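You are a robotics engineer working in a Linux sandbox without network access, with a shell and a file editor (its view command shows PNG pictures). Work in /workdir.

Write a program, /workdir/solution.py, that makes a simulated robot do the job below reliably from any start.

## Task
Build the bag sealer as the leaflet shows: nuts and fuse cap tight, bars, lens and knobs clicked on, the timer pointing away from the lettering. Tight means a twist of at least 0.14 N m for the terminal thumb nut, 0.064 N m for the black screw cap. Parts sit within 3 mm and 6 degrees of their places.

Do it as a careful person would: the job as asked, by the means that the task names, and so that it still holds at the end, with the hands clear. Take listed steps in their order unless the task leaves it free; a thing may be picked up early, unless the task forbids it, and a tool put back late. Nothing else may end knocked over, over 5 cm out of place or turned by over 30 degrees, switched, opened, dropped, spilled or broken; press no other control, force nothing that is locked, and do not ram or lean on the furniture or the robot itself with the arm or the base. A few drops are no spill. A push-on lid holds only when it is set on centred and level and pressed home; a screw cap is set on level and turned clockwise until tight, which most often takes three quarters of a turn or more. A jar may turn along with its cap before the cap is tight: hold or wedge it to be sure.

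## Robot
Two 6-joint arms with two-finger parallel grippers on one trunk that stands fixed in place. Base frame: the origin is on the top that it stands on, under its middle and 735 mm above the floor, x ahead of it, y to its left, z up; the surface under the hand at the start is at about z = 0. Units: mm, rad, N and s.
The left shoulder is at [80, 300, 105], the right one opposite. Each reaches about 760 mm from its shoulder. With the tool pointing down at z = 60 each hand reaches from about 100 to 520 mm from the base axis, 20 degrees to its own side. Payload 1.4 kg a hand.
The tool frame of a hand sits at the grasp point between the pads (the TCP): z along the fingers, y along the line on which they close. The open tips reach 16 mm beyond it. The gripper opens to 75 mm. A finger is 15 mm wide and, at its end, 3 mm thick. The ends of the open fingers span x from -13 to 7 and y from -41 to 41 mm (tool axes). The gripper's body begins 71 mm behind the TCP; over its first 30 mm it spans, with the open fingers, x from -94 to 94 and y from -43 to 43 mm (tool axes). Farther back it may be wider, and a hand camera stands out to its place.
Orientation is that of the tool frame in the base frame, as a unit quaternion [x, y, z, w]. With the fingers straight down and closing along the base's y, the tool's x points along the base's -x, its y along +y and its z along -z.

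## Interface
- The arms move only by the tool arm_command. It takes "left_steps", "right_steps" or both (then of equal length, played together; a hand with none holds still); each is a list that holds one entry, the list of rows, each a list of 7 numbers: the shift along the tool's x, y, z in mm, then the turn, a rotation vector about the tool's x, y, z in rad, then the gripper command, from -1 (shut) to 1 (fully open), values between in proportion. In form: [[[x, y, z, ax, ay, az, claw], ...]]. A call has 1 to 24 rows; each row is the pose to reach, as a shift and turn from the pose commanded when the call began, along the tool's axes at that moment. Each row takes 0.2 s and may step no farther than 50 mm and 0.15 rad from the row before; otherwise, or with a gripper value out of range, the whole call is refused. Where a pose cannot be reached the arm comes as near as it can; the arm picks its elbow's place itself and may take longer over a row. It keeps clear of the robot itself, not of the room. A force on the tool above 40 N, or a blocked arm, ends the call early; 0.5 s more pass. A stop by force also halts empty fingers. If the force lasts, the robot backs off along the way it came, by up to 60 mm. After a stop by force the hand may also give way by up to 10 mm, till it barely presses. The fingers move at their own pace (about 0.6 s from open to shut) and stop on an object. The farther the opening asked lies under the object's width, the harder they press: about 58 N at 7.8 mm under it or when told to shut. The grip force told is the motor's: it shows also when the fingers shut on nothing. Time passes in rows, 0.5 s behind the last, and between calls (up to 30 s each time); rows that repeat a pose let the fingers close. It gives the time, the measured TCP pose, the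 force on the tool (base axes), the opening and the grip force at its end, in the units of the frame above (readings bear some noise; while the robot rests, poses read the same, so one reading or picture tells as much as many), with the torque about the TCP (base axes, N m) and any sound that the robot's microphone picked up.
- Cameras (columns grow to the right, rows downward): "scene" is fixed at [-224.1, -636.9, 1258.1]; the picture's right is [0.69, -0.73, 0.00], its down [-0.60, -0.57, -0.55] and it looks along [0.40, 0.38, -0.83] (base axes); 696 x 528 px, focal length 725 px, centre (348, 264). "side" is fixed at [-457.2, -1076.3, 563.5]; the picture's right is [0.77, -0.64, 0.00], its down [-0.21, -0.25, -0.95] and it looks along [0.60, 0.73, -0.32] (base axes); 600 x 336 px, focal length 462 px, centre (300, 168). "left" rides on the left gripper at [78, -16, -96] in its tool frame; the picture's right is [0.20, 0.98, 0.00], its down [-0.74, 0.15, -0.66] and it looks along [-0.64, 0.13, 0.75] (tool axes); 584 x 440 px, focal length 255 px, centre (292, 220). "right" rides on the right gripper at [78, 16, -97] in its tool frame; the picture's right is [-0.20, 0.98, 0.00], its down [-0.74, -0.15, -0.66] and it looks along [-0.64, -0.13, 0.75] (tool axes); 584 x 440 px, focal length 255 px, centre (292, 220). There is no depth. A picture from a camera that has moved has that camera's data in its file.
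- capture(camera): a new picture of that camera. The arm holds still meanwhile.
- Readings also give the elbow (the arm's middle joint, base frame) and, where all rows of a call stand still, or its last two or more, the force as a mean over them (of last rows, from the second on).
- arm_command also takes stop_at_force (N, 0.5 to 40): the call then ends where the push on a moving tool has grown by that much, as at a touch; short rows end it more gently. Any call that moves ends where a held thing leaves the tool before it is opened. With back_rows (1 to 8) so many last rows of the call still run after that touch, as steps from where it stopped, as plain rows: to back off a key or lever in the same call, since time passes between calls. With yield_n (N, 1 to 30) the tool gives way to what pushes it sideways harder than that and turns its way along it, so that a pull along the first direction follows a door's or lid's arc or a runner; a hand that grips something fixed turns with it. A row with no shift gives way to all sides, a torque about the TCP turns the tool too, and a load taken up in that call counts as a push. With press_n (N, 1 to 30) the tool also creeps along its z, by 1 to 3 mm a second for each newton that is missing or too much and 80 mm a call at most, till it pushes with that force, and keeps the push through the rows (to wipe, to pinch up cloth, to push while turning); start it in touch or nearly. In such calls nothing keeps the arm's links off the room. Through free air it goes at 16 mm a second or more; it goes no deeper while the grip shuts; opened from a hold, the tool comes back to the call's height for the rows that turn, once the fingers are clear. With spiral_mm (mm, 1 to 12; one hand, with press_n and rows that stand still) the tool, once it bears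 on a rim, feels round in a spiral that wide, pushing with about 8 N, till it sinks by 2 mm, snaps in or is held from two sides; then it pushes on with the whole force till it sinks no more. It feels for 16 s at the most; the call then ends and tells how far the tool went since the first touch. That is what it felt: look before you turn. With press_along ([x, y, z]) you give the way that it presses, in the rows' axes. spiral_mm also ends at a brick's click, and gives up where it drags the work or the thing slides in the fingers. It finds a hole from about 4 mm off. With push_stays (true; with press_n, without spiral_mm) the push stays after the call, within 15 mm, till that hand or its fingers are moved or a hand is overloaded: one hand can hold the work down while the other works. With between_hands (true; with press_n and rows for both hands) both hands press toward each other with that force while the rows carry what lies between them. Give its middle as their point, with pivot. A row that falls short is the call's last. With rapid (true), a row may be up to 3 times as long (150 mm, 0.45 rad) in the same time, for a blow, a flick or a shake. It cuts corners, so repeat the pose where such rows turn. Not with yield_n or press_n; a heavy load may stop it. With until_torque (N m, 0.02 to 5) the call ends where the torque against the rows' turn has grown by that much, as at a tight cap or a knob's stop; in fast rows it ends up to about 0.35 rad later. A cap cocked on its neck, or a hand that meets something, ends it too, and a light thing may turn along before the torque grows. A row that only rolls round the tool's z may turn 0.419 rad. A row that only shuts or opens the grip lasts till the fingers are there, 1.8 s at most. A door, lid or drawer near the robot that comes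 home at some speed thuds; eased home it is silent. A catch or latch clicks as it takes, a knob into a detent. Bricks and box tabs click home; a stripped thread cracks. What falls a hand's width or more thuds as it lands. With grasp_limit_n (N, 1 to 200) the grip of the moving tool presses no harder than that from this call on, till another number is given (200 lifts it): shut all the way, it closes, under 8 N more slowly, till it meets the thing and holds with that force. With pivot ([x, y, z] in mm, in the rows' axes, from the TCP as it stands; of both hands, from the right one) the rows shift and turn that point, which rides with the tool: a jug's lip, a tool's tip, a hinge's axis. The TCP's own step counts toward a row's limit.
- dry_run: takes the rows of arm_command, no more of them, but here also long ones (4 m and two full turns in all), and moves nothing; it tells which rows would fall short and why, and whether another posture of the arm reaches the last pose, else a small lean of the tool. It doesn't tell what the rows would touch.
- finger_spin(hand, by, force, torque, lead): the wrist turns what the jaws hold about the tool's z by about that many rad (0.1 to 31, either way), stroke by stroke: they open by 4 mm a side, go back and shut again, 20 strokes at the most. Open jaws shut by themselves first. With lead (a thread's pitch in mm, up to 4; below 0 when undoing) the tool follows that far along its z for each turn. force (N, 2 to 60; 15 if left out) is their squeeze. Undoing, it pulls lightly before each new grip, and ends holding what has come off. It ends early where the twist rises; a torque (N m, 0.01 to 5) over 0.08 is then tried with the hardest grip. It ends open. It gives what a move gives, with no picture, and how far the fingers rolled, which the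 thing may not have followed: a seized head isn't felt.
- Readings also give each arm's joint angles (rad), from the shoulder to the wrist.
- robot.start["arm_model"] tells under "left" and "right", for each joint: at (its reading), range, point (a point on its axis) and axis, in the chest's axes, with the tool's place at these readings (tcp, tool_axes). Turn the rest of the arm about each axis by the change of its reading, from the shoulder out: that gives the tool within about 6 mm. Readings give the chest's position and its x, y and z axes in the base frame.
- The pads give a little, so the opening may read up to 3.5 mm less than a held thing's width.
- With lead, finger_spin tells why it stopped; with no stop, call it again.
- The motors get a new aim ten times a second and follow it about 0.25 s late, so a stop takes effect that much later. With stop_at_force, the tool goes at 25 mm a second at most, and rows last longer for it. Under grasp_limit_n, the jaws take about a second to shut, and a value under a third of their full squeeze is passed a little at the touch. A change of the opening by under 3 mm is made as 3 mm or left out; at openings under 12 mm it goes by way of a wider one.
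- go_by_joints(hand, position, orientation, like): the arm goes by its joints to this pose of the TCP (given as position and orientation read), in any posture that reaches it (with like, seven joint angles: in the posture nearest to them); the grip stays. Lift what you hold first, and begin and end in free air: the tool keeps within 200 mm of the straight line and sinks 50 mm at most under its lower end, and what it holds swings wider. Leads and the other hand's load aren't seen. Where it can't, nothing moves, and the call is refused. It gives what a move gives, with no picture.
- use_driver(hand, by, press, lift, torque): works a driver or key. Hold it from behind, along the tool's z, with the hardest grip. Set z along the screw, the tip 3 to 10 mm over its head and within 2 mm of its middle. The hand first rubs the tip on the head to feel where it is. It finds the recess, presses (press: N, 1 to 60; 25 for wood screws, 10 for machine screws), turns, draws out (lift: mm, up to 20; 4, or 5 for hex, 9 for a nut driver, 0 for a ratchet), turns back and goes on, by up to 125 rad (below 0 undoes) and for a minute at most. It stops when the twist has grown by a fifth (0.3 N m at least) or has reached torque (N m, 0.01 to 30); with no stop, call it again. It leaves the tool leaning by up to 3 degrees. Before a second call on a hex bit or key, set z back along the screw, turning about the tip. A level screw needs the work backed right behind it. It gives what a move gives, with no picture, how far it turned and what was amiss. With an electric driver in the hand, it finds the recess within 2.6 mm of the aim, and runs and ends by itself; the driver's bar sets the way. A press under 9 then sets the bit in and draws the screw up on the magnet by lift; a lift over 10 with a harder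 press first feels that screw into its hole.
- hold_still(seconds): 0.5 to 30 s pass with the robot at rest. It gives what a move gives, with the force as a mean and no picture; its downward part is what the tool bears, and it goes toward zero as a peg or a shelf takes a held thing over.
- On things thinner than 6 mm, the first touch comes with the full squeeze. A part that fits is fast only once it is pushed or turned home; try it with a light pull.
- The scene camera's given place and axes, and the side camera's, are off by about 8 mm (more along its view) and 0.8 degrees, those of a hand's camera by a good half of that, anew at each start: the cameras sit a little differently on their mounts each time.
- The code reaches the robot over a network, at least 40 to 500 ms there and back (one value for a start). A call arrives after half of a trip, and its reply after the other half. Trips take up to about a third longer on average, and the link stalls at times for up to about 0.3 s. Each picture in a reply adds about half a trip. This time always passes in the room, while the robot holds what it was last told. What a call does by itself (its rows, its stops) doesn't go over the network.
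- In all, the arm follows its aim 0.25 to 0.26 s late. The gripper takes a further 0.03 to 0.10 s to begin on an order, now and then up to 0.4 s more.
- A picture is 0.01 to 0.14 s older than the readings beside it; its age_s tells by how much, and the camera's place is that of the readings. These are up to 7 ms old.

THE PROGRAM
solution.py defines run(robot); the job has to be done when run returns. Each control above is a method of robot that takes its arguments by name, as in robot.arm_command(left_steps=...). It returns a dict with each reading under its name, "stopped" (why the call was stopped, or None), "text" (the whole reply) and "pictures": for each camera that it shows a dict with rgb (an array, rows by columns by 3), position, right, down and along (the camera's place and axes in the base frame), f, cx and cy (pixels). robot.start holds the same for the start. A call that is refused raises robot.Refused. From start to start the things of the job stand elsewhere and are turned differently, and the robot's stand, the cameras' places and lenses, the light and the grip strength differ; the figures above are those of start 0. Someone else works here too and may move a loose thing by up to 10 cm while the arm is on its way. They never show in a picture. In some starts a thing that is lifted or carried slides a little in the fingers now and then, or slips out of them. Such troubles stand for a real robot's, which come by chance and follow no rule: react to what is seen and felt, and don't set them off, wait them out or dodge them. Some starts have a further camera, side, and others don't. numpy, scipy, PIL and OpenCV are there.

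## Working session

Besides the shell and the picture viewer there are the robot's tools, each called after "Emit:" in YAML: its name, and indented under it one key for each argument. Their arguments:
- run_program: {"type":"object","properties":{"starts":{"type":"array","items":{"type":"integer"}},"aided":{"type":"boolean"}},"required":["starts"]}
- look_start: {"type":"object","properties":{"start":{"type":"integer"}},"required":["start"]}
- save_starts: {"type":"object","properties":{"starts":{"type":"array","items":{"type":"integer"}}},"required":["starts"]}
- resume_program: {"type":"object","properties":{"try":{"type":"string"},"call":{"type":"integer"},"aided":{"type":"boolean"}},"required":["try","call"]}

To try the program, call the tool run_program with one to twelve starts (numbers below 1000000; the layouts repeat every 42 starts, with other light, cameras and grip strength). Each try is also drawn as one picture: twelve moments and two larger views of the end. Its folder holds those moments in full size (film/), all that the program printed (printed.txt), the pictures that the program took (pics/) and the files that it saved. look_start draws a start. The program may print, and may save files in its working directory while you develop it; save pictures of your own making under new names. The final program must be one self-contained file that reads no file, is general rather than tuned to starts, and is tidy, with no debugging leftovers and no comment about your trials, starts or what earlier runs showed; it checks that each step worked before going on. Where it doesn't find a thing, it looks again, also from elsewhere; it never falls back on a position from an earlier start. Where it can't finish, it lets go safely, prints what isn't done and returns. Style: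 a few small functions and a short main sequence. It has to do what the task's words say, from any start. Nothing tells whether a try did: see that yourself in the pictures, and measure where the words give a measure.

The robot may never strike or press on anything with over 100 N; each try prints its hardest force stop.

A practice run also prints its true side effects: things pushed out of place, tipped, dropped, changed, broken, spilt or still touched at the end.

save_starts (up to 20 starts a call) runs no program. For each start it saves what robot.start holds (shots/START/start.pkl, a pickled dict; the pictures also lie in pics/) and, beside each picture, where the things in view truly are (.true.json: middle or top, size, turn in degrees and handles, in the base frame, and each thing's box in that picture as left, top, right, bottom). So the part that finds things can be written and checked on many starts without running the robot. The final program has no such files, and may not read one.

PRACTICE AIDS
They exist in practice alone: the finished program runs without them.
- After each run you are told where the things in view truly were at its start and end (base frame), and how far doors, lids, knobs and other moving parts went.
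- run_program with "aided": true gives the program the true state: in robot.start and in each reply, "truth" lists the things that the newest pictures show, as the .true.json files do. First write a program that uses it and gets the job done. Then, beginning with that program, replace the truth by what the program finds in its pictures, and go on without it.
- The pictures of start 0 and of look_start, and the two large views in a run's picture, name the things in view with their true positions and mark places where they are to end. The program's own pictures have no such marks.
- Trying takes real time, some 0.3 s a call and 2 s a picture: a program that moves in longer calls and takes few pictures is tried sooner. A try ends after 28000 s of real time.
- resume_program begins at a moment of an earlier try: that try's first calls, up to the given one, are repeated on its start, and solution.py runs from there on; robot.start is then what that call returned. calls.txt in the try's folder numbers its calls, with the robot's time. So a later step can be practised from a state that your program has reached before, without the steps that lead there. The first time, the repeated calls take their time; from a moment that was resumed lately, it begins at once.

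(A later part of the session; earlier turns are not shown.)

```bash
cd /workdir; cat src/d_models.py src/c_see.py
```

```text
# ---------------------------------------------------------------- the gripper and the things of the job

def fingers(gap, grow=0.0):
    """Two wedges, from sections: z, back x, offset of the pad, thickness."""
    sections = [(15.8 + grow, -4.5, 0, 2.6), (10.5, -9.7, 0, 3.9), (-8.5, -25.4, 0.65, 5.9), (-53, -68, 4.9, 20.1), (-61.5, -76, 5.15, 20.2)]
    shape = Shape([Solid([(x, side * (gap / 2 + y), z) for z, back, pad, thick in sections[k:k + 2]
                          for x, y in ((6 + grow, pad - grow), (6 + grow, pad + thick + grow),
                                       (back - grow, 0.77 * pad - grow), (back - grow, pad + 0.7 * thick + grow))], BLACK)
                   for side in (-1, 1) for k in range(4)])
    z = shape.points[shape.ends, 2]
    shape.crease &= (abs(z[:, 0] - z[:, 1]) > 1) | (z.max(1) < -61)
    return shape


DECK = 62.0
SEAL, HINGE = at(68, 12, DECK), at(-150, 12, DECK + 30)
SPRING_PEG, HOLDER, LAMP, DIAL = at(-48, 12, DECK), at(-40, -37, DECK), at(12, -40, DECK), at(-98, -33, DECK)
SOCKET = at(-65, -80)


def body_shape():
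    """The sealer's body: x runs from the hinge to the seal, and the lettering faces -y."""
    solids = [box((-175, 175), (-54.85, 54.85), (3.1, DECK), TEAL, 4.1),
              lathe([(4.7, 0), (4.7, 14.2), (3.6, 17.7)], STEEL, SPRING_PEG),
              rod(10.9, 0, 5.2, BLACK, HOLDER), rod(7, 5.2, 19.2, BLACK, HOLDER),
              lathe([(4.4, 0), (4.4, 6), (3, 8.8)], CREAM, LAMP),
              rod(6, 0, 1.8, STEEL, DIAL), lathe([(2.85, 1.8), (2.85, 10.2), (2, 12.6)], STEEL, DIAL, 12)]
    for k in range(8):
        half = 1.0 if k else 1.6
        solids.append(box((16.1, 20.8), (-half, half), (0, 0.3), WHITE, frame=DIAL @ turn(Z, 90 - k * 270 / 7)))
    cheek = [(13.7 * np.cos(a), 13.7 * np.sin(a)) for a in np.linspace(0, np.pi, 11)] + [(-13.7, -30), (13.7, -30)]
    saddle = [(0, -30), (0, -17.1), (9.8, -7.1), (16.9, -7.1), (16.9, -30)]
    for half in (np.eye(4), turn(Z, 180)):
        seal, hinge = SEAL @ half, HINGE @ half
        solids += [box((-50, 50), (16.1, 26.5), (0, 1.4), STEEL, frame=seal),
                   box((65.55, 68.45), (-10.3, 10.3), (0, 6.4), STEEL, frame=seal),
                   rod(6.9, 0, 15.7, BRASS, seal @ at(82)), rod(2.3, 15.7, 32.2, BRASS, seal @ at(82)),
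                   Solid(place(hinge, [(x, y, z) for x, z in cheek for y in (13.75, 19.55)]), TEAL),
                   Solid(place(hinge, [(x, y, z) for x, z in saddle for y in (-13.6, 13.6)]), TEAL)]
        for side in (-1, 1):
            solids += [box((55.8, 65.55), (7.75 * side, 10.3 * side), (0, 6.4), STEEL, frame=seal),
                       lathe([(2.05, 1.4), (2.05, 9.3), (1.2, 11.2)], STEEL, seal @ at(36 * side, 18.8), 12)]
    return Shape(solids)


def tray_outline(colour):
    """Only the outline of a tray, since its rim shows several lines close together."""
    shape = Shape([box((-105, 105), (-120, 120), (0, 10.3), colour, 1.2)])
    shape.crease[:] = False
    return shape


def tray_shape(colour):
    solids = [box((-104, 104), (-119, 119), (1, 6), colour)]
    for k in (-1, 1):
        solids += [box((-105, 105), (116 * k, 120 * k), (0, 10.3), colour), box((101 * k, 105 * k), (-120, 120), (0, 10.3), colour)]
    if colour == BLUE:
        solids += [box((x - 3, x + 3), (17, 47), (6, 15), BLUE) for x in (-50, 50)]
        solids += [rod(radius, 6, top, BLUE, at(x, -75)) for x, radius, top in ((-60, 1.7, 11), (0, 1.7, 11), (60, 4, 18))]
    else:
        solids += [box((50, 70), (y - 2, y + 2), (6, 15), GREY) for y in (-9, 16)] + [rod(8, 6, 14, GREY, SOCKET)]
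    return Shape(solids)


def hole(radius, z, colour, frame=np.eye(4)):
    """The mouth of a hole, as a flat spot on a face."""
    return lathe([(radius, z - 0.15), (radius, z + 0.15)], colour, frame, 14)


LEAFLET = Shape([box((0, 1.5), (-212, 212), (1, 300), WHITE, frame=turn(Y, 27.5))])
REST = Shape([box((15, 215), (-25, 25), (-26, -7), TAN)])
SIDES, ACROSS = (-1, 1), turn(X, 90)
SHAPES = {name: Shape(solids) for name, solids in {
    "insulator": [box((-64.9, 64.9), (-6.9, 6.9), (0.2, 15.9), WHITE)],
    "strip": [box((-75, 75), (-3.05, 3.05), (0.5, 1.1), STEEL), *(rod(7.7, 0.2, 3.6, COPPER, at(82 * k)) for k in SIDES),
              *(hole(3.65, 3.6, STEEL, at(82 * k)) for k in SIDES)],
    "nut": [rod(6, 0, 4.5, BRASS), rod(10.35, 4.5, 14, BRASS), hole(3.5, 14, BRASS)],
    "cover": [box((-54.1, 54.1), (-9.55, 9.55), (0.7, 19.6), TAN),
              *(box((-54.1, 54.1), (9.55 * k, 15.2 * k), (0.3, 0.9), TAN) for k in SIDES)],
    "bar": [box((-50, 50), (-7.8, 7.8), (0, 8), STEEL), box((-12.7, 12.7), (-4.7, 4.7), (6.5, 30), BLACK, 1.5),
            *(hole(3, 8, STEEL, at(36 * k)) for k in SIDES)],
    "spring": [rod(8.4, 0.5, 40.5, STEEL)],
    "fuse": [rod(2.9, 0, 6, STEEL), rod(2.85, 6, 26, CREAM), rod(2.9, 26, 32, STEEL)],
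    "timer": [lathe([(13.95, 0), (13.95, 16.3), (13.3, 18)], CREAM), box((-0.95, 0.95), (2, 12), (17, 18.1), BLACK), hole(4, 0, CREAM)],
    "lens": [lathe([(7.75, 0), (7.75, 10), (7.3, 12.5), (5.4, 15), (2, 16.4)], ORANGE), hole(5, 0, ORANGE)],
    "cap": [lathe([(11.55, 0.1), (11.55, 26.2), (10.75, 29.8)], BLACK)],
    "lever": [box((5, 289.8), (-12.7, 12.7), (-5.9, 10.5), TEAL, 1.2), rod(12.1, -12.6, 12.6, TEAL, ACROSS),
              box((-39, -9), (-12.65, 12.65), (-2.2, 16.5), STEEL, 1.2),
              lathe([(4.8, 10.5), (4.8, 19.6), (4, 22.5)], STEEL, at(262), 12)],
    "pin": [rod(8.7, 0, 17.9, RED), lathe([(2.7, 0), (2.7, -43.5), (1.4, -45.9)], STEEL, sides=12)],
    "knob": [rod(9, 0, 17, BLACK), lathe([(14, 17), (19.45, 21.3), (19.45, 29.8), (17.05, 34)], BLACK)]}.items()}


# ---------------------------------------------------------------- colours

TABLE = np.array([130.0, 106.0, 80.0])
# darkest tone, lightest tone and tolerance, under a light that shows the table top as TABLE
TONES = np.array([
    [50, 40, 28, 200, 168, 130, 7],
    [22, 40, 42, 100, 172, 184, 9],
    [8, 8, 8, 80, 78, 76, 7],
    [25, 24, 22, 255, 252, 248, 16],
    [26, 17, 3, 245, 190, 65, 13],
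    [90, 86, 80, 265, 255, 240, 8],
    [22, 28, 38, 100, 122, 150, 7],
    [65, 66, 65, 215, 220, 220, 7],
    [54, 35, 17, 210, 150, 90, 7],
    [95, 52, 27, 255, 172, 102, 12],
    [90, 48, 8, 240, 138, 25, 12],
    [70, 20, 17, 215, 62, 52, 12],
    [90, 85, 75, 245, 234, 213, 6]], np.float32)
WOOD, TEAL, BLACK, STEEL, BRASS, WHITE, BLUE, GREY, TAN, COPPER, ORANGE, RED, CREAM = range(len(TONES))


def mismatch(rgb, colour):
    """How far pixels are from a colour, in units of its tolerance."""
    tone = TONES[colour]
    span, rest = tone[..., 3:6] - tone[..., :3], rgb - tone[..., :3]
    share = np.clip((rest * span).sum(-1) / (span * span).sum(-1), 0, 1)
    return norm(rest - share[..., None] * span, axis=-1) / tone[..., 6] * 160 / (rgb.max(-1) + 40)


def likeness(rgb, colour):
    return 1 / (1 + (mismatch(rgb, colour) / 1.6) ** 4)


def table_tone(rgb):
    """The colour of the wood in a picture, if it shows enough of it."""
    pixels = rgb[::4, ::4].reshape(-1, 3).astype(float)
    red, green, blue = np.log(pixels + 12).T
    wood = (abs(red - green - 0.24) < 0.14) & (abs(blue - green + 0.32) < 0.18)
    return [np.median(pixels[wood], 0)] if wood.mean() > 0.1 else []


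# ---------------------------------------------------------------- fitting shapes to pictures

class View:
    """A picture, the pose of its camera, and the things that stand before the lens."""

    def __init__(self, picture, gain, T, near=()):
        self.rgb = cv2.GaussianBlur(picture["rgb"].astype(np.float32), (0, 0), 0.6) * gain.astype(np.float32)
        self.f, self.centre = picture["f"], np.array([picture["cx"], picture["cy"]]) - 0.5
        self.size = np.array(self.rgb.shape[1::-1]) * [1, 0.76]
        self.T, self.near = T, list(near)

    def pixels(self, points):
        """The pixels of points in the base frame, and whether the picture takes them in."""
        C = place(inv(self.T), points)
        uv = self.f * C[..., :2] / np.maximum(C[..., 2:], 5.0) + self.centre
        return uv, (C[..., 2] > 20) & (uv > 3).all(-1) & (uv < self.size - 4).all(-1)

    def colours(self, uv):
        uv = uv.astype(np.float32)
        return cv2.remap(self.rgb, uv[..., 0], uv[..., 1], cv2.INTER_LINEAR, borderMode=cv2.BORDER_REPLICATE)

    def cast(self, things, points):
        """What the camera sees toward each point: how many mm beyond it, and in which colour."""
        eye = self.T[:3, 3]
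        first, colour = np.full(len(points), np.inf), np.full(len(points), WOOD)
        for shape, T in things + [(shape, self.T @ U) for shape, U in self.near]:
            share, solid = shape.cast(place(inv(T), eye), place(inv(T), points))
            colour = np.where(share < first, shape.colours[solid], colour)
            first = np.minimum(first, share)
        return (first - 1) * norm(points - eye, axis=1), colour


def outline(view, shape, T, count):
    """Points on the edges of a shape that face the camera: their edges and places."""
    eye = inv(T)[:3] @ view.T[:, 3]
    a, b = shape.points[shape.ends.T]
    facing = ((eye - a)[:, None] * shape.normals).sum(2) > 0
    edge = np.flatnonzero((facing[:, 0] != facing[:, 1]) | (facing.all(1) & shape.crease))
    a, b = a[edge], b[edge]
    sight = (a + b) / 2 - eye
    length = view.f * norm(np.cross(b - a, sight), axis=1) / (sight * sight).sum(1)
    total = np.cumsum(length)
    spacing = max(1.5, total[-1] / count)
    marks = np.arange(spacing / 2, total[-1], spacing)
    k = np.searchsorted(total, marks)
    points = place(T, a[k] + (b - a)[k] * ((total[k] - marks) / length[k])[:, None])
    shown = view.pixels(points)[1]
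    return edge[k][shown], points[shown]


class Edges:
    """The visible edge points of a shape, and where across each the picture shows an edge of that kind."""

    def __init__(self, view, shape, T, others, reach, count):
        edge, points = outline(view, shape, T, count)
        sight = points - view.T[:3, 3]
        along = np.diff(shape.points[shape.ends[edge]], axis=1)[:, 0] @ T[:3, :3].T
        out = unit(np.cross(along, sight))
        out *= np.where((out * (shape.normals[edge].sum(1) @ T[:3, :3].T)).sum(1) < 0, -1, 1)[:, None]
        pixel = sight @ view.T[:3, 2:3] / view.f
        things = [(shape, T), *others]
        clear = view.cast(things, points)[0] > -0.7
        beyond, behind = view.cast(things, points + 1.5 * pixel * out)
        keep = clear & (beyond > -8)
        self.edge, self.points, pixel, out = edge[keep], points[keep], pixel[keep], out[keep]
        self.offset = self.weight = np.zeros((0, 1))
        across = out @ view.T[:3, :2]
        self.slope = out / pixel / norm(across, axis=1, keepdims=True)
        if len(out):
            self.search(view, unit(across), shape.colours[shape.owner[self.edge]], behind[keep], reach)

    def search(self, view, across, inside, outside, reach):
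        steps = np.arange(-reach - 2, reach + 2.1, 0.5)
        line = view.pixels(self.points)[0][:, None] + steps[:, None] * across[:, None]
        aside = (across[:, ::-1] * [1, -1])[:, None]
        rgb = sum(view.colours(line + k * aside) for k in (-0.8, 0, 0.8)) / 3
        change = norm(rgb[:, 2:] - rgb[:, :-2], axis=2)[:, 2:-2]
        before, here, after = change[:, :-2], change[:, 1:-1], change[:, 2:]
        offset = steps[4:-4] + 0.25 * (before - after) / np.minimum(before - 2 * here + after, -1e-6)
        strength = np.clip(here / (rgb[:, 4:-4].mean(2) + 25) / 0.12, 0, 1) ** 1.5 * ((here >= before) & (here > after))
        mirror = (inside == STEEL) & (outside != STEEL)
        wrong = mismatch(rgb, np.where(mirror, outside, inside)[:, None])
        inner, outer = wrong[:, :-8], wrong[:, 8:]
        inner, outer = np.where(mirror[:, None], (outer, inner), (inner, outer))
        border = np.clip(1.6 * (outer - inner) / (outer + 1), 0, 1)
        crease = 0.5 / (1 + (np.maximum(inner, outer) / 2.5) ** 4)
        weight = strength * np.where((inside == outside)[:, None], crease, np.maximum(border, 0.2 * crease))
        best = np.argsort(-weight + 1e-3 * abs(steps[4:-4]), axis=1)[:, :8]
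        self.offset, self.weight = np.take_along_axis(offset, best, 1), np.take_along_axis(weight, best, 1)

    def pull(self, shift, blur):
        """Where each point should lie, given its present shift in pixels, and how sure that is."""
        weight = self.weight * np.exp(-0.5 * (np.clip((self.offset - shift[:, None]) / blur, -9, 9)) ** 2)
        total = weight.sum(1)
        return (weight * self.offset).sum(1) / (total + 1e-12), total / (total + 0.2)


@dataclass
class Sight:
    """A shape in a picture. H tells how the numbers sought move it; it may also be off by slack."""
    view: View
    shape: Shape
    T: np.ndarray
    others: list
    H: np.ndarray
    slack: np.ndarray


@dataclass
class Fit:
    """The step found and the share of edge points that bear it out: for all sights together, and for each."""
    step: np.ndarray
    support: float
    steps: np.ndarray = None
    supports: list = None
    T: np.ndarray = None


def align(sights, cov, count=500, blur=20.0, mean=None):
    """The step of the numbers sought that lays the shapes' edges on those of the pictures, from coarse to fine."""
    mean = np.zeros(len(cov)) if mean is None else mean
    steps, eye = np.zeros((len(sights), 6)), np.eye(6)
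    blur = np.clip(max(image_doubt(s.shape, s.T, s.H @ cov @ s.H.T + s.slack, s.view) for s in sights), 1.0, blur)
    while True:
        poses = [moved(s.T, step) for s, step in zip(sights, steps)]
        edges = [Edges(s.view, s.shape, T, s.others, int(2.5 * blur) + 1, count) for s, T in zip(sights, poses)]
        slopes = [np.c_[e.slope @ s.T[:3, :3], np.cross(e.points - T[:3, 3], e.slope) @ s.T[:3, :3]]
                  for s, e, T in zip(sights, edges, poses)]
        start, last = steps.copy(), blur < 1.5
        for blur in np.geomspace(blur, max(0.8, blur / 2.5), 7):
            terms, sure = [], []
            for s, e, J, step, base in zip(sights, edges, slopes, steps, start):
                target, weight = e.pull(J @ (step - base), blur)
                sure.append(weight)
                weighted = J.T * weight / max(1.0, blur) ** 2
                terms.append(np.linalg.solve(eye + weighted @ J @ s.slack, weighted @ np.c_[J, target + J @ base]))
            common = np.linalg.solve(np.eye(len(cov)) + cov @ sum(s.H.T @ t[:, :6] @ s.H for s, t in zip(sights, terms)),
                                     mean + cov @ sum(s.H.T @ t[:, 6] for s, t in zip(sights, terms)))
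            steps = np.array([s.H @ common + s.slack @ (t[:, 6] - t[:, :6] @ s.H @ common) for s, t in zip(sights, terms)])
        if last:
            support = lambda weights: weights.sum() / (len(weights) + 5)
            return Fit(common, support(np.concatenate(sure)), steps, [support(weights) for weights in sure])


def fit(shape, T, cov, views, others=(), slack=(0, 0), count=500):
    """The pose near T at which the pictures show a shape; each camera may be off by slack (mm, degrees)."""
    found = align([Sight(view, shape, T, others, np.eye(6), doubt(*slack, inv(T) @ view.T)) for view in views], cov, count)
    found.T = moved(T, found.step)
    return found


def image_doubt(shape, T, cov, view):
    """By about how many pixels a pose's doubt moves the shape in a picture."""
    points = shape.points[view.pixels(place(T, shape.points))[1]][::7]
    if not len(points):
        return 0.0
    values, vectors = np.linalg.eigh(cov)
    roots = (vectors * np.sqrt(np.abs(values))).T
    here = view.pixels(place(T, points))[0]
    shifts = np.array([view.pixels(place(moved(T, root), points))[0] - here for root in roots])
    return np.sqrt(np.median((shifts ** 2).sum((0, 2))) / 2)
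```

```bash
cd /workdir; cat src/i_find.py; cat tmp/offline.py; cat lg.sh; cat dev.py; cat tmp/det1.py
```

```text
# ---------------------------------------------------------------- finding things

CELL = 2
GRID = np.dstack(np.mgrid[40:680:CELL, -600:640:CELL]).astype(np.float32)


def grown(mask, cells):
    return cv2.dilate(mask.astype(np.uint8), np.ones((2 * cells + 1,) * 2, np.uint8)) > 0


def mosaic(views, heights, things):
    """The table from above: the mean colour in which the views show each cell at its height."""
    points = np.dstack([GRID, heights + 0 * GRID[..., 0]])
    total, weights = np.zeros(points.shape, np.float32), np.zeros(points.shape[:2], np.float32)
    for view in views:
        uv, shown = view.pixels(points)
        hidden = np.zeros(shown[2::4, 2::4].shape, bool)
        hidden[shown[2::4, 2::4]] = view.cast(things, points[2::4, 2::4][shown[2::4, 2::4]])[0] < 0
        distance = norm(points - view.T[:3, 3], axis=2)
        weight = (shown & (distance < 520) & ~grown(hidden, 1).repeat(4, 0).repeat(4, 1)) * (300 / distance) ** 3
        total += weight[..., None] * view.colours(uv)
        weights += weight
    return np.where(weights[..., None] > 0, total / (weights[..., None] + 1e-9), TABLE).astype(np.float32)


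def stencil(shape, T):
    """The colours of a shape from above, round the origin; -1 beside it."""
    reach = (abs(place(T, shape.points)[:, :2]).max(0) / CELL).astype(int) + 5
    cells = np.dstack([*np.mgrid[-reach[0]:reach[0] + 1, -reach[1]:reach[1] + 1] * CELL, np.zeros(2 * reach + 1)])
    solid = shape.cast(place(inv(T), 1e4 * Z), place(inv(T), cells.reshape(-1, 3)))[1]
    return np.where(solid >= 0, shape.colours[solid], -1).reshape(cells.shape[:2])


def matches(shape, turns, evidence, count):
    """The places at which the evidence of each colour best fits the shape from above, each with the turns that suit it."""
    scores = []
    for T in turns:
        colours = stencil(shape, T)
        ring = grown(colours >= 0, 4) & ~grown(colours >= 0, 1)
        masks = [(colour, colours == colour) for colour in set(colours.flat) - {-1} if (colours == colour).sum() > 8]
        scores.append(np.mean([cv2.filter2D(evidence(colour), -1, mask / mask.sum() - ring / ring.sum()) for colour, mask in masks], 0))
    scores = np.array(scores)
    best = scores.max(0)
    for _ in range(count):
        i, j = np.unravel_index(best.argmax(), best.shape)
        near = scores[:, max(i - 1, 0):i + 2, max(j - 1, 0):j + 2].max((1, 2))
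        yield best[i, j], [at(*GRID[i, j]) @ turns[k] for k in np.argsort(-near) if near[k] >= 0.8 * near.max()]
        best[norm(GRID - GRID[i, j], axis=2) < 20] = -1


def find_block(cell, thing, colour, length, width, height):
    """Puts a large thing where a rectangle of its colour shows."""
    evidence = likeness(mosaic(cell.views, height, cell.scenery()), colour)
    block = Shape([box((-length / 2, length / 2), (-width / 2, width / 2), (0, 1), colour)])
    score, (thing.T, *_) = next(matches(block, turn(Z, np.arange(-180, 0, 3)), lambda _: evidence, 1))
    log(thing.name,'%.2f'%score,thing.T[:2,3],'%.0f'%np.degrees(np.arctan2(thing.T[1,0],thing.T[0,0])))
    if score < 0.15:
        raise Trouble(f"the {thing.name} is not to be seen")


def find_furniture(cell):
    """Finds the body, the trays and the leaflet, and calibrates the arms on them."""
    blue, grey = cell.trays
    find_block(cell, cell.body, TEAL, 350, 110, DECK)
    turn_right_way(cell, cell.body, doubt(12, 3))
    cell.calibrate([cell.body], (25, 6))
    for tray, colour in zip(cell.trays, (BLUE, GREY)):
        find_block(cell, tray, colour, 210, 240, 8)
    cell.calibrate([cell.body, *cell.trays], (12, 4))
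    for tray in cell.trays:
        turn_right_way(cell, tray, doubt(0.5, 0.1))
    evidence = likeness(mosaic(cell.views, 2, cell.scenery()), WHITE) * (GRID[..., 0] > grey.T[0, 3] + 60)
    foot = Shape([box((0, 40), (-212, 212), (0, 1), WHITE)])
    T = next(matches(foot, turn(Z, np.arange(-20, 21, 4)), lambda _: evidence, 1))[1][0]
    found = fit(LEAFLET, T, doubt((12, 15, 0.01), (0.01, 0.5, 3)), facing(cell.views, T, cell.scenery(), 14), cell.scenery(), (0.5, 0.2), 200)
    log('leaflet %.2f'%found.support,T[:2,3],found.T[:2,3])
    cell.obstacles.append(Thing("leaflet", LEAFLET, found.T))


def turn_right_way(cell, thing, cov):
    views = facing(cell.views, at(0, 0, 110) @ thing.T, [], 6)
    fits = [fit(thing.shape, thing.T @ turn(Z, half), cov, views, slack=(0.5, 0.2) if cov[0, 0] < 1 else (5, 2), count=1500) for half in (0, 180)]
    log('  way',thing.name,['%.3f'%f.support for f in fits])
    if fits[1].support > fits[0].support:
        thing.T = thing.T @ turn(Z, 180)


def facing(views, T, things, count):
    """The nearest views that show a place."""
    point = T[:3, 3] + 6 * Z
    views = [view for view in views if view.pixels(point)[1] and view.cast(things, point[None])[0][0] > -8]
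    return sorted(views, key=lambda view: norm(view.T[:3, 3] - point))[:count]


def seek(cell, wanted, views):
    """Finds these parts in the views. Those that don't show are left without a pose."""
    for part in wanted:
        part.T = None
    level = cell.level(np.dstack([GRID, GRID[..., 0]]))
    plates = (GRID[..., 0] < 128) & (abs(abs(GRID[..., 1]) - 300) < 112)
    raised = Ground([cell.body]).heights(GRID, 4) > np.maximum(level + 1, DECK - 5)

    @functools.cache
    def evidence(height, colour):
        rgb = layer(height)
        plain = [likeness(rgb, tone) for tone in (WOOD, BLUE, GREY)] + [(level > 6) * likeness(rgb, TEAL), plates * likeness(rgb, BLACK)]
        return np.float32((1 - np.max(plain, 0)) * likeness(rgb, colour) * ~raised)

    layer = functools.cache(lambda height: mosaic(views, np.maximum(level - 6, 0) + height, [(cell.body.shape, cell.body.T)]))
    for part in sorted(wanted, key=lambda part: SEEK_ORDER.index(part.name)):
        free = cell.ground(cell.body, *cell.trays).heights(GRID, 4) == 0
        height = 30 if part.name in ("lever", "spring", "knob") else 13
        spots = list(matches(part.shape, lying(part), lambda colour: evidence(height, colour) * free, 4))
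        if part.name == "fuse":
            spots.insert(0, (0.5, [cell.trays[1].T @ SOCKET @ pose(-part.middle)]))
        best = 0.42
        for score, poses in spots:
            found = best_pose(cell, part, poses, views)
            log('   ',part.name,'%.2f'%score,len(poses),'%.2f'%found.support,place(found.T,part.middle),'%.0f'%angle(found.T[:3,2],Z))
            if found.support > best:
                best, part.T = found.support, found.T
            if best > 0.62:
                break
        if part.T is not None:
            settle_down(cell, part, facing(views, part.T @ pose(part.middle), cell.scenery(part), 6))
            if part.name == "lever" and cell.rest.T is None:
                cell.rest.T = part.T


def lying(part):
    """The ways in which a part may lie, about its middle."""
    tilts = part.rests + (35,) * (part.name == "nut")
    yaws = lambda tilt: range(0, 360, 30) if part.round and tilt % 180 else [0] if part.round else range(0, 360, 6)
    return [turn(Z, yaw) @ turn(X, tilt) @ pose(-part.middle) for tilt in tilts for yaw in yaws(tilt)
            if yaw < 180 or tilt % 180 or part.name == "lever"]


def best_pose(cell, part, poses, views):
    """Of some rough poses, the one that the pictures bear out best."""
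    scenery, middle = cell.scenery(), pose(part.middle)
    level = cell.level(place(poses[0], part.middle)) + part.perches[0]
    poses = [at(0, 0, level - place(T, part.points)[:, 2].min()) @ T for T in poses[:26]]
    views = facing(views, poses[0] @ middle, scenery, 6)
    if not views:
        return Fit(None, 0.0, T=poses[0])
    cov = doubt((2.5, 2.5, 2) if part.round else (8, 2.5, 2.5), (10, 10, 0.01) if part.round else (4, 1.5, 4), middle)
    fits = [fit(part.shape, T, cov, views[:4], scenery, (0.4, 0.15), 80 if part.round else 200) for T in poses]
    fits = [fit(part.shape, f.T, cov / 2, views, scenery, (0.4, 0.15), 300) for f in sorted(fits, key=lambda f: -f.support)[:3]]
    return max(fits, key=lambda f: f.support - 0.04 * (abs(angle(f.T[:3, 2], Z) - part.rests[0]) > 20))


def settle_down(cell, part, views):
    """Tells which way a cap or the timer points, and lays the part exactly on what is under it unless it leans."""
    if part.name=='cap': log('      bore',bore_shows(views, part.T),bore_shows(views, part.T @ FLIP))
    if part.name == "cap" and bore_shows(views, part.T @ FLIP) > bore_shows(views, part.T):
        part.T = part.T @ FLIP
    if part.name == "timer":
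        turned = part.T @ turn(Z, np.arange(0, 360, 3))
        part.T = min(turned, key=lambda T: shade(views, T, [(0, y, 18) for y in range(4, 12)], Z))
    T, centre = laid_flat(cell, part, part.T), place(part.T, part.middle)
    free, flat = (fit(part.shape, U, doubt(*size, inv(U) @ pose(centre)), views, cell.scenery(part), (1.0, 0.3), 300)
                  for U, size in ((part.T, (1, 1)), (T, ((2, 2, 0.01), (0.01, 0.01, 1)))))
    part.steady = angle(T[2, :3], part.T[2, :3]) < 7 and norm(T[:3, 3] - part.T[:3, 3]) < 5 and flat.support > free.support - 0.05
    log('      down',part.name,part.steady,'%.1f %.1f  %.2f %.2f'%(angle(T[2, :3], part.T[2, :3]),norm(T[:3, 3] - part.T[:3, 3]),free.support,flat.support))
    part.T = flat.T if part.steady else free.T


def laid_flat(cell, part, T):
    """The nearest pose in which a part rests on what is under it."""
    if len(part.symmetries) > 2:
        T = T @ turn(Z, np.degrees(np.arctan2(T[2, 1], T[2, 0])))
    centre = place(T, part.middle)
    ups = [np.array([np.sin(rad(tilt)), 0, np.cos(rad(tilt))])[[0, 1, 2] if part.round else [1, 0, 2]] * [1, side, 1]
           for tilt in part.rests for side in SIDES]
    up = T[:3, :3] @ max(ups, key=lambda up: up @ T[2, :3])
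    T = pose(centre, unit(np.cross(up, Z)) * rad(angle(up, Z))) @ pose(-centre) @ T
    over = place(T, part.shape.points)[:, 2].min() - cell.level(centre)
    return at(0, 0, min(np.subtract(part.perches, over), key=abs)) @ T


def shade(views, T, points, normal):
    """The mean log brightness of some points of a face, over the views that it faces."""
    points, normal = place(T, points), T[:3, :3] @ normal
    weights = np.array([max(0, unit(view.T[:3, 3] - points[0]) @ normal - 0.25) / norm(view.T[:3, 3] - points[0]) ** 2 for view in views])
    return weights @ [np.log(view.colours(view.pixels(points)[0][None]).mean() + 5) for view in views] / (weights.sum() + 1e-7)


def bore_shows(views, T):
    """How much darker than its rim the middle of a cap's lower end is, less what a bore would give at least."""
    ring = np.array([(np.cos(a), np.sin(a), 0) for a in np.arange(12) * np.pi / 6])
    seen = shade(views, T, 9.5 * ring, -Z)
    return (seen - shade(views, T, 3.5 * ring, -Z) - 0.15) * (seen > 0)


FLIP = at(0, 0, 29.9) @ turn(X, 180)
SEEK_ORDER = ["lever", "insulator", "strip", "cover", "bar", "knob", "pin", "timer", "cap", "lens", "nut", "spring", "fuse"]
import sys,time; sys.path.insert(0,'/workdir'); sys.path.insert(0,'/workdir/tmp')
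from dev import *
from lay import things as truth_of
def log(*a): print(*a)
globals().update(load('a_geom','b_kin','c_see','d_models','e_cal','f_arm','g_plan','x_truth'))
np.set_printoptions(suppress=True,linewidth=200,precision=2)
class FakeRobot:
    def __init__(s,n): s.start=pickle.load(open(f'/workdir/shots/{n}/start.pkl','rb'))
#!/bin/bash
# lg.sh run start from-pattern nlines [exclude]
grep -v ">> stops so far: [0-9]* \[" /workdir/runs/$1_start$2/log.txt | sed -n "/$3/,\$p" | grep -vE "${5:-XXXX}" | sed -E 's/array|np.float64//g; s/ +/ /g; s/\[ /[/g; s/-0\. /0 /g; s/\. / /g' | head -${4:-40} | cut -c1-170
import sys, json, pickle, glob, os
import numpy as np, cv2
from PIL import Image
from mont import mont
def load(*names):
    g={'__name__':'dev_'+names[0]}
    import types
    m=types.ModuleType(g['__name__']); sys.modules[g['__name__']]=m
    for n in names: exec(compile(open(f'/workdir/src/{n}.py').read(),f'/workdir/src/{n}.py','exec'),m.__dict__)
    return {k:v for k,v in m.__dict__.items() if not k.startswith('__')}
def pic(path):
    j=json.load(open(path[:-4]+'.json')); j['rgb']=np.array(Image.open(path).convert('RGB')); return j
STARTS=[1,2,3,7,9,10,12,16]
def data(s,run='014'):
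    D=pickle.load(open(f'/workdir/runs/{run}_start{s}/data.pkl','rb'))
    for v in D['views']: v['pic']['rgb']=cv2.imdecode(v['pic']['rgb'],1)
    return D
exec(open('/workdir/tmp/offline.py').read())
import types
mod=load('a_geom','b_kin','c_see','d_models','e_cal','f_arm','g_plan','h_cell','i_find','x_truth','x_dev'); globals().update(mod); sys.modules['dev_a_geom'].log=log; sys.modules['dev_a_geom'].DEG=np.r_[1,1,1,57.3,57.3,57.3]
def old_cell(s):
    src=open('/workdir/tmp/common.py').read(); g=dict(globals()); exec(src[src.index('OPEN='):],g); V,D=g['views_of'](s)
    R=FakeRobot(s); R.start['arm_model']=D['model']; c=Cell(R)
    for v in V:
        v.arm=c.arms[v.side=='right']; v.arm.mount=v.mount; v.slopes=v.D
    c.views=[v for v in V if v.tag=='survey']; c.place_views(); return c,V
def report(c,TT):
    b=[t for t in TT if t['name']=='sealer body'][0]; print('BODY',c.body.T[:2,3]-b['centre'][:2],'yaw %.1f'%((np.degrees(np.arctan2(c.body.T[1,0],c.body.T[0,0]))-b['yaw']+180)%360-180),'trays',[round(np.degrees(np.arctan2(t.T[1,0],t.T[0,0]))) for t in c.trays])
    for p in c.parts:
        L=[t for t in TT if t['name']==NAMES[p.name]]
        if p.T is None: print('RES',p.name,'NOT FOUND',[t['centre'] for t in L]); continue
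        if not L: continue
        m=place(p.T,p.middle); t=min(L,key=lambda t:norm(t['centre']-m)); d=m-t['centre']; d[:2]-=c.body.T[:2,3]-b['centre'][:2]; tilt=angle(p.T[:3,2],Z); tilt=abs(tilt-90) if p.name=='pin' else tilt
        dy=(np.degrees(np.arctan2(p.T[1,0],p.T[0,0]))-t['yaw']+180)%360-180
        bad=norm(d[:2])>7 or abs(d[2])>2.5 or abs(tilt-t['tilt'])>6 or (len(p.symmetries)==1 and abs(dy)>8)
        if bad: print('RES',p.name,d,'tilt %.0f/%d'%(tilt,t['tilt']),'dyaw %.0f'%dy)
if len(sys.argv)>1 and sys.argv[0].endswith("det1.py"):
  for s in map(int,sys.argv[1:]):
    t0=time.time(); c,V=old_cell(s); find_furniture(c); t1=time.time(); seek(c,c.parts,c.views); print('TIME',s,t1-t0,time.time()-t1); report(c,truth_of(s))
```

```bash
cd /workdir; ls runs/020_start5 | tr '\n' ' ' | head -c 4000; echo; ./lg.sh 020 5 "== fuse" 75 ">>|locate" | cut -c1-170
```

```text
calls.txt film film.png log.txt pics printed.txt s001_p_insulator.pkl s002_p_insulator.pkl s003_p_insulator.pkl s004_m_insulator.pkl s005_m_insulator.pkl s006_m_insulator.pkl s007_m_insulator.pkl s008_m_insulator.pkl s009_m_insulator.pkl s010_r_insulator.pkl s011_p_strip.pkl s012_p_strip.pkl s013_p_strip.pkl s014_m_strip.pkl s015_m_strip.pkl s016_m_strip.pkl s017_m_strip.pkl s018_m_strip.pkl s019_m_strip.pkl s020_r_strip.pkl s021_p_nut.pkl s022_p_nut.pkl s023_p_nut.pkl s024_m_nut.pkl s025_m_nut.pkl s026_m_nut.pkl s027_m_nut.pkl s028_r_nut.pkl s029_p_nut.pkl s030_p_nut.pkl s031_p_nut.pkl s032_m_nut.pkl s033_m_nut.pkl s034_m_nut.pkl s035_m_nut.pkl s036_r_nut.pkl s037_p_cover.pkl s038_p_bar.pkl s039_p_bar.pkl s040_p_bar.pkl s041_m_bar.pkl s042_m_bar.pkl s043_m_bar.pkl s044_m_bar.pkl s045_m_bar.pkl s046_m_bar.pkl s047_m_bar.pkl s048_m_bar.pkl s049_m_bar.pkl s050_m_bar.pkl s051_p_bar.pkl s052_p_bar.pkl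 s053_p_bar.pkl s054_m_bar.pkl s055_m_bar.pkl s056_m_bar.pkl s057_m_bar.pkl s058_m_bar.pkl s059_m_bar.pkl s060_p_fuse.pkl s061_p_fuse.pkl s062_p_fuse.pkl s063_m_fuse.pkl s064_m_fuse.pkl s065_m_fuse.pkl s066_m_fuse.pkl s067_m_fuse.pkl s068_m_fuse.pkl s069_m_fuse.pkl s070_m_fuse.pkl s071_m_fuse.pkl s072_m_fuse.pkl s073_m_fuse.pkl s074_m_fuse.pkl s075_p_timer.pkl s076_p_timer.pkl s077_p_lens.pkl s078_p_lens.pkl s079_p_lens.pkl s080_m_lens.pkl s081_m_lens.pkl s082_m_lens.pkl s083_m_lens.pkl s084_m_lens.pkl s085_m_lens.pkl s086_m_lens.pkl s087_m_lens.pkl s088_m_lens.pkl s089_m_lens.pkl s090_m_lens.pkl s091_m_lens.pkl s092_m_lens.pkl s093_m_lens.pkl s094_p_cap.pkl s095_p_cap.pkl s096_p_cap.pkl s097_m_cap.pkl s098_m_cap.pkl s099_p_lever.pkl s100_p_lever.pkl s101_p_lever.pkl s102_m_lever.pkl s103_p_knob.pkl s104_p_knob.pkl s105_p_knob.pkl s106_m_knob.pkl s107_m_knob.pkl s108_m_knob.pkl s109_m_knob.pkl s110_m_knob.pkl s111_m_knob.pkl s112_r_knob.pkl solution.py 
== fuse t 1536.0 cpu 50
plan fuse left take 0.8 on 0.8 direct 1.6 spots 0 contact [0 0 27] tilt -15.0 inset 11
 see h40 [0.4] [-1 -0.1 -0.3 -0.1 0 0 ] miss [13 -8.3 41.6 0.7 0.1 0.5]
 see h14 [0.4 0.4] [-2 1 1.4 0.1 0 0 ] miss [6.7 -5.5 8.7 0 -0.3 0.6]
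 see h0 [0.4 0.4 0.3] [-2.3 1.2 2.6 0.3 -0.1 0 ] miss [1.9 -6 -6.3 0 -0.4 0.8]
 gap 5.6 width 6 15.4
 measure 0.45 0.45 [-0.2 0 0.3 0.3 -1.7 0 ] 
 measure 0.38 0.43 [-0.4 -0.1 -0.3 0.6 0.4 -0.1] [-1.3 -0.1 -1.7 1 5.3 -0.2]
 measure 0.50 0.53 [-0.3 -0.1 -0.1 0.5 0.1 -0.1] 
 miss [-2.6 0.5 -0.6] tilt 0.7 t 1609.2
 measure 0.50 0.55 [-0.4 -0.1 0 0.6 0.2 -0.1] [1.3 -0.1 3.9 0.7 3.4 -0.1]
 miss [-0.1 -0.2 0.5] tilt 0.8 t 1621.1
 lined [0.4 0.2 21.4] tilt 0.5 F [-1 0.8 -1.5] gap 5.6
 lowered [-0.9 0.6 11.9] tilt 2.0 F [-2 -0.5 -0.3] gap 5.6
 slid [-0.4 0.3 8.5] tilt 2.1 F [-1.3 0.6 1.3] gap 5.6
 slid [-0.5 1.4 3.6] tilt 3.0 F [-0.9 -0.9 2.3] gap 5.6
 slid [-0.5 0.1 3.8] tilt 2.9 F [-2.8 0 3 ] gap 5.6
 stirred [-0.3 0 3.9] tilt 3.0 F [-2.3 0.7 1.4] gap 5.6
 slid [-0.5 -0.2 3.8] tilt 3.0 F [-1.1 0.4 2.8] gap 5.6
 stirred [-0.2 1.1 3.9] tilt 3.0 F [-0.4 0.5 2.6] gap 5.6
 slid [-0.7 1.6 3.9] tilt 3.0 F [-1.7 0.1 4.1] gap 5.6
 stirred [-0.3 0.5 4.1] tilt 2.9 F [-0.1 1.1 4.7] gap 5.6
 slid [-0.7 0.7 3.9] tilt 3.1 F [0.3 -1 5.3] gap 5.6
 TRUE fuse (([0.6, 1.3, 3 ]), 3, (33.0))
 measure 0.40 0.52 [-0.2 0 0 0.4 0.1 0 ] [-4.4 0 2.4 0.6 17.3 -0.1]
 miss [2.5 -2.5 3.6] tilt 17.7 t 1652.6
 measure 0.39 0.38 [0 -0.1 -0.7 1.1 3.8 -0.3] 
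 miss [2.8 -2.8 3.5] tilt 4.6 t 1672.8
 measure 0.40 0.42 [-1.2 0 -0.3 0.6 -2.7 -0.2] 
 miss [-4 -0.3 2.3] tilt 6.1 t 1692.4
 measure 0.40 0.42 [-1.3 0 -0.3 0.2 -2.1 -0.1] 
 miss [-2.8 -0.4 0.8] tilt 1.3 t 1711.9
 lined [0.4 0.5 23.3] tilt 0.8 F [-0.8 -1 -0.9] gap 5.3
 lowered [-1.5 1.6 8.4] tilt 3.1 F [-0.9 -0.9 -0.2] gap 5.3
 slid [-1.3 0.7 6.9] tilt 2.9 F [-0.9 -0.1 3 ] gap 5.3
 stirred [-0.8 0.2 6 ] tilt 3.1 F [-0.4 0.1 3.1] gap 5.3
 slid [-0.9 0.2 5.6] tilt 3.1 F [-0.9 0.2 4.8] gap 5.3
 stirred [-0.2 0 4.8] tilt 3.3 F [-1.9 1.1 2.1] gap 5.3
 slid [-0.3 -0.1 4.4] tilt 3.4 F [-2.1 0.5 3.3] gap 5.3
 stirred [0.2 1.8 3.7] tilt 3.6 F [-2.7 0.1 3.9] gap 5.3
 slid [0 0.1 3.4] tilt 3.5 F [-3.2 0.4 5.8] gap 5.3
 TRUE fuse (([-0.3, -1.7, 4 ]), 9, (32.0))
 measure 0.38 0.45 [-0.3 -0.1 -0.5 0.7 1.7 -0.2] [1.8 0 4.4 -0.1 -3.3 0 ]
 miss [1.9 -0.5 1 ] tilt 3.7 t 1753.5
 measure 0.47 0.44 [-0.8 -0.1 -0.3 0.4 -0.8 -0.1] 
 miss [-3.1 -0.2 4.5] tilt 1.6 t 1773.2
 measure 0.38 0.41 [-0.4 -0.1 -0.4 0.8 0.7 -0.2] 
 miss [0.3 -0.8 2 ] tilt 1.9 t 1785.0
 measure 0.38 0.38 [-0.5 -0.1 -0.4 1.1 1.1 -0.3] 
 miss [0.1 -0.2 1.8] tilt 2.3 t 1787.6
 lined [0.2 0.1 20.2] tilt 1.2 F [0.5 0.7 -0.1] gap 5.3
 lowered [-0.2 0 15.7] tilt 2.5 F [-7.3 -1.1 4.2] gap 5.3
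 slid [-0.6 -0.6 15.8] tilt 2.5 F [-2.6 1.4 5.5] gap 5.3
 stirred [-2.1 -1.2 9.2] tilt 4.2 F [2.1 -0.2 1.3] gap 5.3
 slid [-1.7 -0.9 5.3] tilt 4.5 F [-0.7 2.3 2.2] gap 5.3
 slid [-1.6 -0.5 5.2] tilt 4.4 F [-0.4 1.1 3.7] gap 5.3
 stirred [-1.5 -0.2 4.1] tilt 4.7 F [-1.6 0.1 3.2] gap 5.3
 slid [-1.3 -0.9 3.7] tilt 4.8 F [-1.7 0.1 3.8] gap 5.3
 stirred [-1.1 0.3 3.3] tilt 4.8 F [-3 0.7 3.5] gap 5.3
 slid [-1.2 -0.4 3 ] tilt 5.0 F [-2 0.1 3.6] gap 5.3
 TRUE fuse (([-0.3, -1.7, 4 ]), 9, (32.0))
TROUBLE the fuse does not go in
== timer t 1825.4 cpu 56
plan timer left take 1.5 on 1.4 direct 3.0 spots 0 contact [0 0 11] tilt -30.0 inset 11
 see h40 [0.4] [-2.8 -2.1 -0.6 0.9 0 -1.1] miss [26.5 -0.2 26.7 1.4 -1.3 1.6]
 see h14 [0.4 0.2] [0 -4.5 0.5 0.6 -0.1 -0.6] miss [7.9 -7.3 -2.6 1.1 -0.5 -0.3]
TROUBLE the timer is not where it was
== lens t 1864.8 cpu 57
plan lens right take 1.4 on 2.7 direct 4.1 spots 0 contact [0 0 7.5] tilt 15.0 inset 11
 see h40 [0.7] [0.1 0.9 0.4 0 0.1 0 ] miss [-9.6 2.1 38.1 -0.4 0.5 0 ]
 see h14 [0.7 0.7] [-0.6 1 1.3 0 0.2 0 ] miss [-2.2 0.5 12.8 -0.6 0.2 -0.2]
 see h0 [0.7 0.7 0.7] [-1.2 1.3 1.4 0.1 0.2 0 ] miss [0.1 0 0.7 -0.6 0 -0.1]
 gap 15.2 width 15.5 36.1
 measure 0.70 0.72 [-0.2 0 -0.7 -0.5 0.9 -0.1] 
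 measure 0.72 0.72 [0 0 -1.1 -0.8 1.7 -0.1] 
```

```bash
cd /workdir; cat sn.py; python3 sn.py runs/020_start5/s06[0-2]_p_fuse.pkl runs/020_start5/s07[5-6]_p_timer.pkl runs/020_start5/s079*.pkl -w; ./lg.sh 020 5 "== lens" 60 ">>" | cut -c1-150 | tail -52
```

```text
import sys; sys.path.insert(0,'/workdir')
from dev import *
globals().update(load('a_geom','c_see','d_models','x_dev'))
def show(f,w=110,scale=2,plain=False):
    d=pickle.load(open(f,'rb')); rgb=cv2.imdecode(d['rgb'],1)[...,::-1]
    v=View(dict(rgb=rgb,f=254.9,cx=292,cy=220),np.ones(3),d['T'],[(fingers(d['gap'],.7),inv(d['mount']))]); v.rgb=rgb.astype(np.float32)
    items=[(SHAPES.get(n) or body_shape(),T) for n,T in d['items']]
    sh,T=items[0]; c=place(T,(sh.points.min(0)+sh.points.max(0))/2)
    im=draw(v,[] if plain else items,scale,around(v,c,w),others=items); cv2.putText(im,f.split('/')[-2][-4:]+' '+f.split('/')[-1][:-4],(2,12),0,.45,(255,255,0)); return im
if __name__=='__main__':
    import argparse
    a=argparse.ArgumentParser(); a.add_argument('f',nargs='+'); a.add_argument('-c',type=int,default=4); a.add_argument('-w',type=int,default=100); a.add_argument('-s',type=int,default=2); a.add_argument('-p',action='store_true')
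    a=a.parse_args(); mont([show(f,a.w,a.s,a.p) for f in a.f],a.c)
 measure 0.72 0.72 [0 0 -1.1 -0.8 1.7 -0.1] 
 locate 0.53 [2.8 -1.7 -3.4 1.3 1.3 0 ]
 measure 0.72 0.73 [0.2 -0.1 -1.2 -0.6 1.4 -0.1] 
 miss [2.2 0.8 1.6] tilt 2.7 t 1903.3
 locate 0.50 [0.7 -0.1 -1.3 0.1 0.3 0.3]
 measure 0.71 0.72 [0.2 -0.1 -1.3 -0.4 1.9 0 ] 
 miss [2.2 -0.1 -3.7] tilt 1.3 t 1922.8
 locate 0.47 [-0.4 0.5 -2.1 0.2 0.3 0.2]
 measure 0.71 0.72 [0.2 -0.1 -1.3 -0.3 2 0 ] 
 miss [3.7 0.5 -4.3] tilt 1.0 t 1942.1
 locate 0.47 [-1 1 -1.6 1.2 1.1 0.3]
 measure 0.72 0.72 [0.2 -0.1 -1.3 -0.3 1.8 0 ] 
 miss [2.6 0.5 -2.2] tilt 2.3 t 1961.3
 lined [-1 -1.9 15.6] tilt 1.0 F [0.7 -1.3 -0.7] gap 14.9
 lowered [-0.7 -1.5 15.2] tilt 1.0 F [0.6 -9.1 0.5] gap 14.9
 slid [-2 -1.7 15.5] tilt 1.3 F [0.9 2.3 4.5] gap 14.9
 stirred [-0.2 -1.3 14.8] tilt 1.0 F [0.5 -2.6 2.1] gap 14.9
 slid [-1.2 -1.5 15.3] tilt 1.4 F [-0.6 4.9 5.7] gap 14.9
 stirred [-0.2 -1.5 14.8] tilt 1.1 F [-0.2 0.4 3.2] gap 14.9
 slid [0.4 -1 15.3] tilt 1.7 F [0 2.1 4 ] gap 14.9
 stirred [-0.7 -1.5 14.7] tilt 1.4 F [-0.2 -1.2 5 ] gap 14.9
 slid [0 -1.1 15.2] tilt 2.1 F [0.7 2 4.6] gap 14.9
 TRUE lens (([-0.3, -0.8, 1.9]), 6, (20.0))
 locate 0.46 [1.4 0.3 -3.3 0.9 1.1 0.2]
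 measure 0.72 0.73 [0.1 -0.1 -1.2 -0.2 2.1 0 ] 
 miss [3 0.9 -5.8] tilt 2.3 t 2008.4
 locate 0.43 [1.1 0 -2.3 0.6 0.6 0.3]
 measure 0.72 0.73 [0.2 -0.1 -1.3 -0.2 2.1 0 ] 
 miss [3.8 0.4 -7.6] tilt 1.8 t 2027.8
 locate 0.41 [0.2 0.8 -1.4 0.1 0.3 0.2]
 measure 0.72 0.73 [0.1 -0.1 -1.3 -0.1 2.3 0 ] 
 miss [4.3 -0.7 -9.5] tilt 1.6 t 2047.2
 locate 0.41 [-0.2 0.6 -0.4 0.4 0.3 0 ]
 measure 0.72 0.73 [0.1 -0.1 -1.3 -0.2 2.4 0 ] 
 miss [4.1 -1.1 -9.8] tilt 1.8 t 2066.7
 lined [-3.5 -1.6 22.8] tilt 1.6 F [1.3 4.3 7 ] gap 14.9
 lowered [-3.2 -1.8 21.7] tilt 1.6 F [2.5 -9.2 3.6] gap 14.9
 slid [-4.1 -1.8 23.1] tilt 1.9 F [-0.5 2.8 5.1] gap 14.9
 stirred [-2.6 -1.5 22.9] tilt 1.7 F [-0.3 1 4.1] gap 14.9
 slid [-2.7 -1.7 23.3] tilt 1.9 F [-0.1 4.7 3.4] gap 14.9
 stirred [-2.3 -1.6 22.8] tilt 1.7 F [0.6 -2.3 4.3] gap 14.9
 slid [-3.8 -2 23 ] tilt 1.9 F [0 4.2 4.9] gap 14.9
 stirred [-1.8 -1.5 22.7] tilt 1.7 F [0.8 -3.9 2.4] gap 14.9
 slid [-3.1 -1.9 22.8] tilt 2.0 F [-0.6 3.9 4.7] gap 14.9
 TRUE lens (([-0.3, -0.8, 1.9]), 9, (21.0))
 locate 0.40 [1.2 -0.5 -0.8 -0.1 0 0.1]
 measure 0.72 0.73 [0.2 -0.1 -1.4 -0.2 2.6 0 ] 
 miss [4.9 -1 -10.2] tilt 1.8 t 2114.4
 locate 0.41 [1.4 0 -1.3 0.1 0.3 -0.2]
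 measure 0.72 0.73 [0.1 -0.1 -1.4 -0.1 2.5 0 ] 
 miss [5.1 -0.7 -11.3] tilt 1.7 t 2133.7
 locate 0.40 [-0.3 -0.4 1.1 -0.5 -0.5 0.1]usage: sn.py [-h] [-c C] [-w W] [-s S] [-p] f [f ...]
sn.py: error: argument -w: expected one argument
```

View /workdir/tmp/m.png

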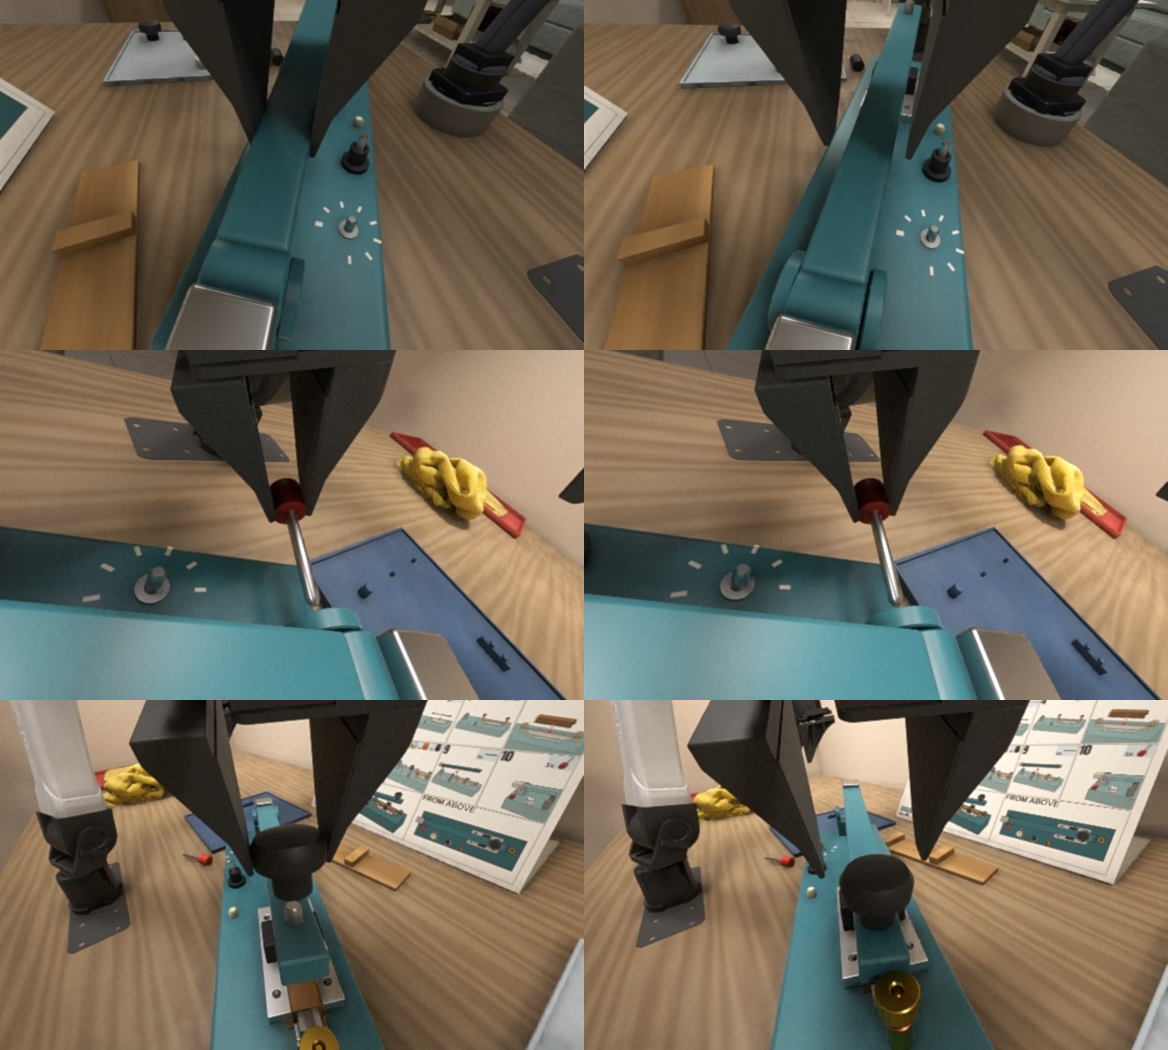

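```bash
cd /workdir; python3 sn.py runs/020_start5/s06[0-2]_p_fuse.pkl runs/020_start5/s07[5-6]_p_timer.pkl runs/020_start5/s08[1-4]*.pkl -w 220 -s 1 -c 3
```

```text
(no output)
```

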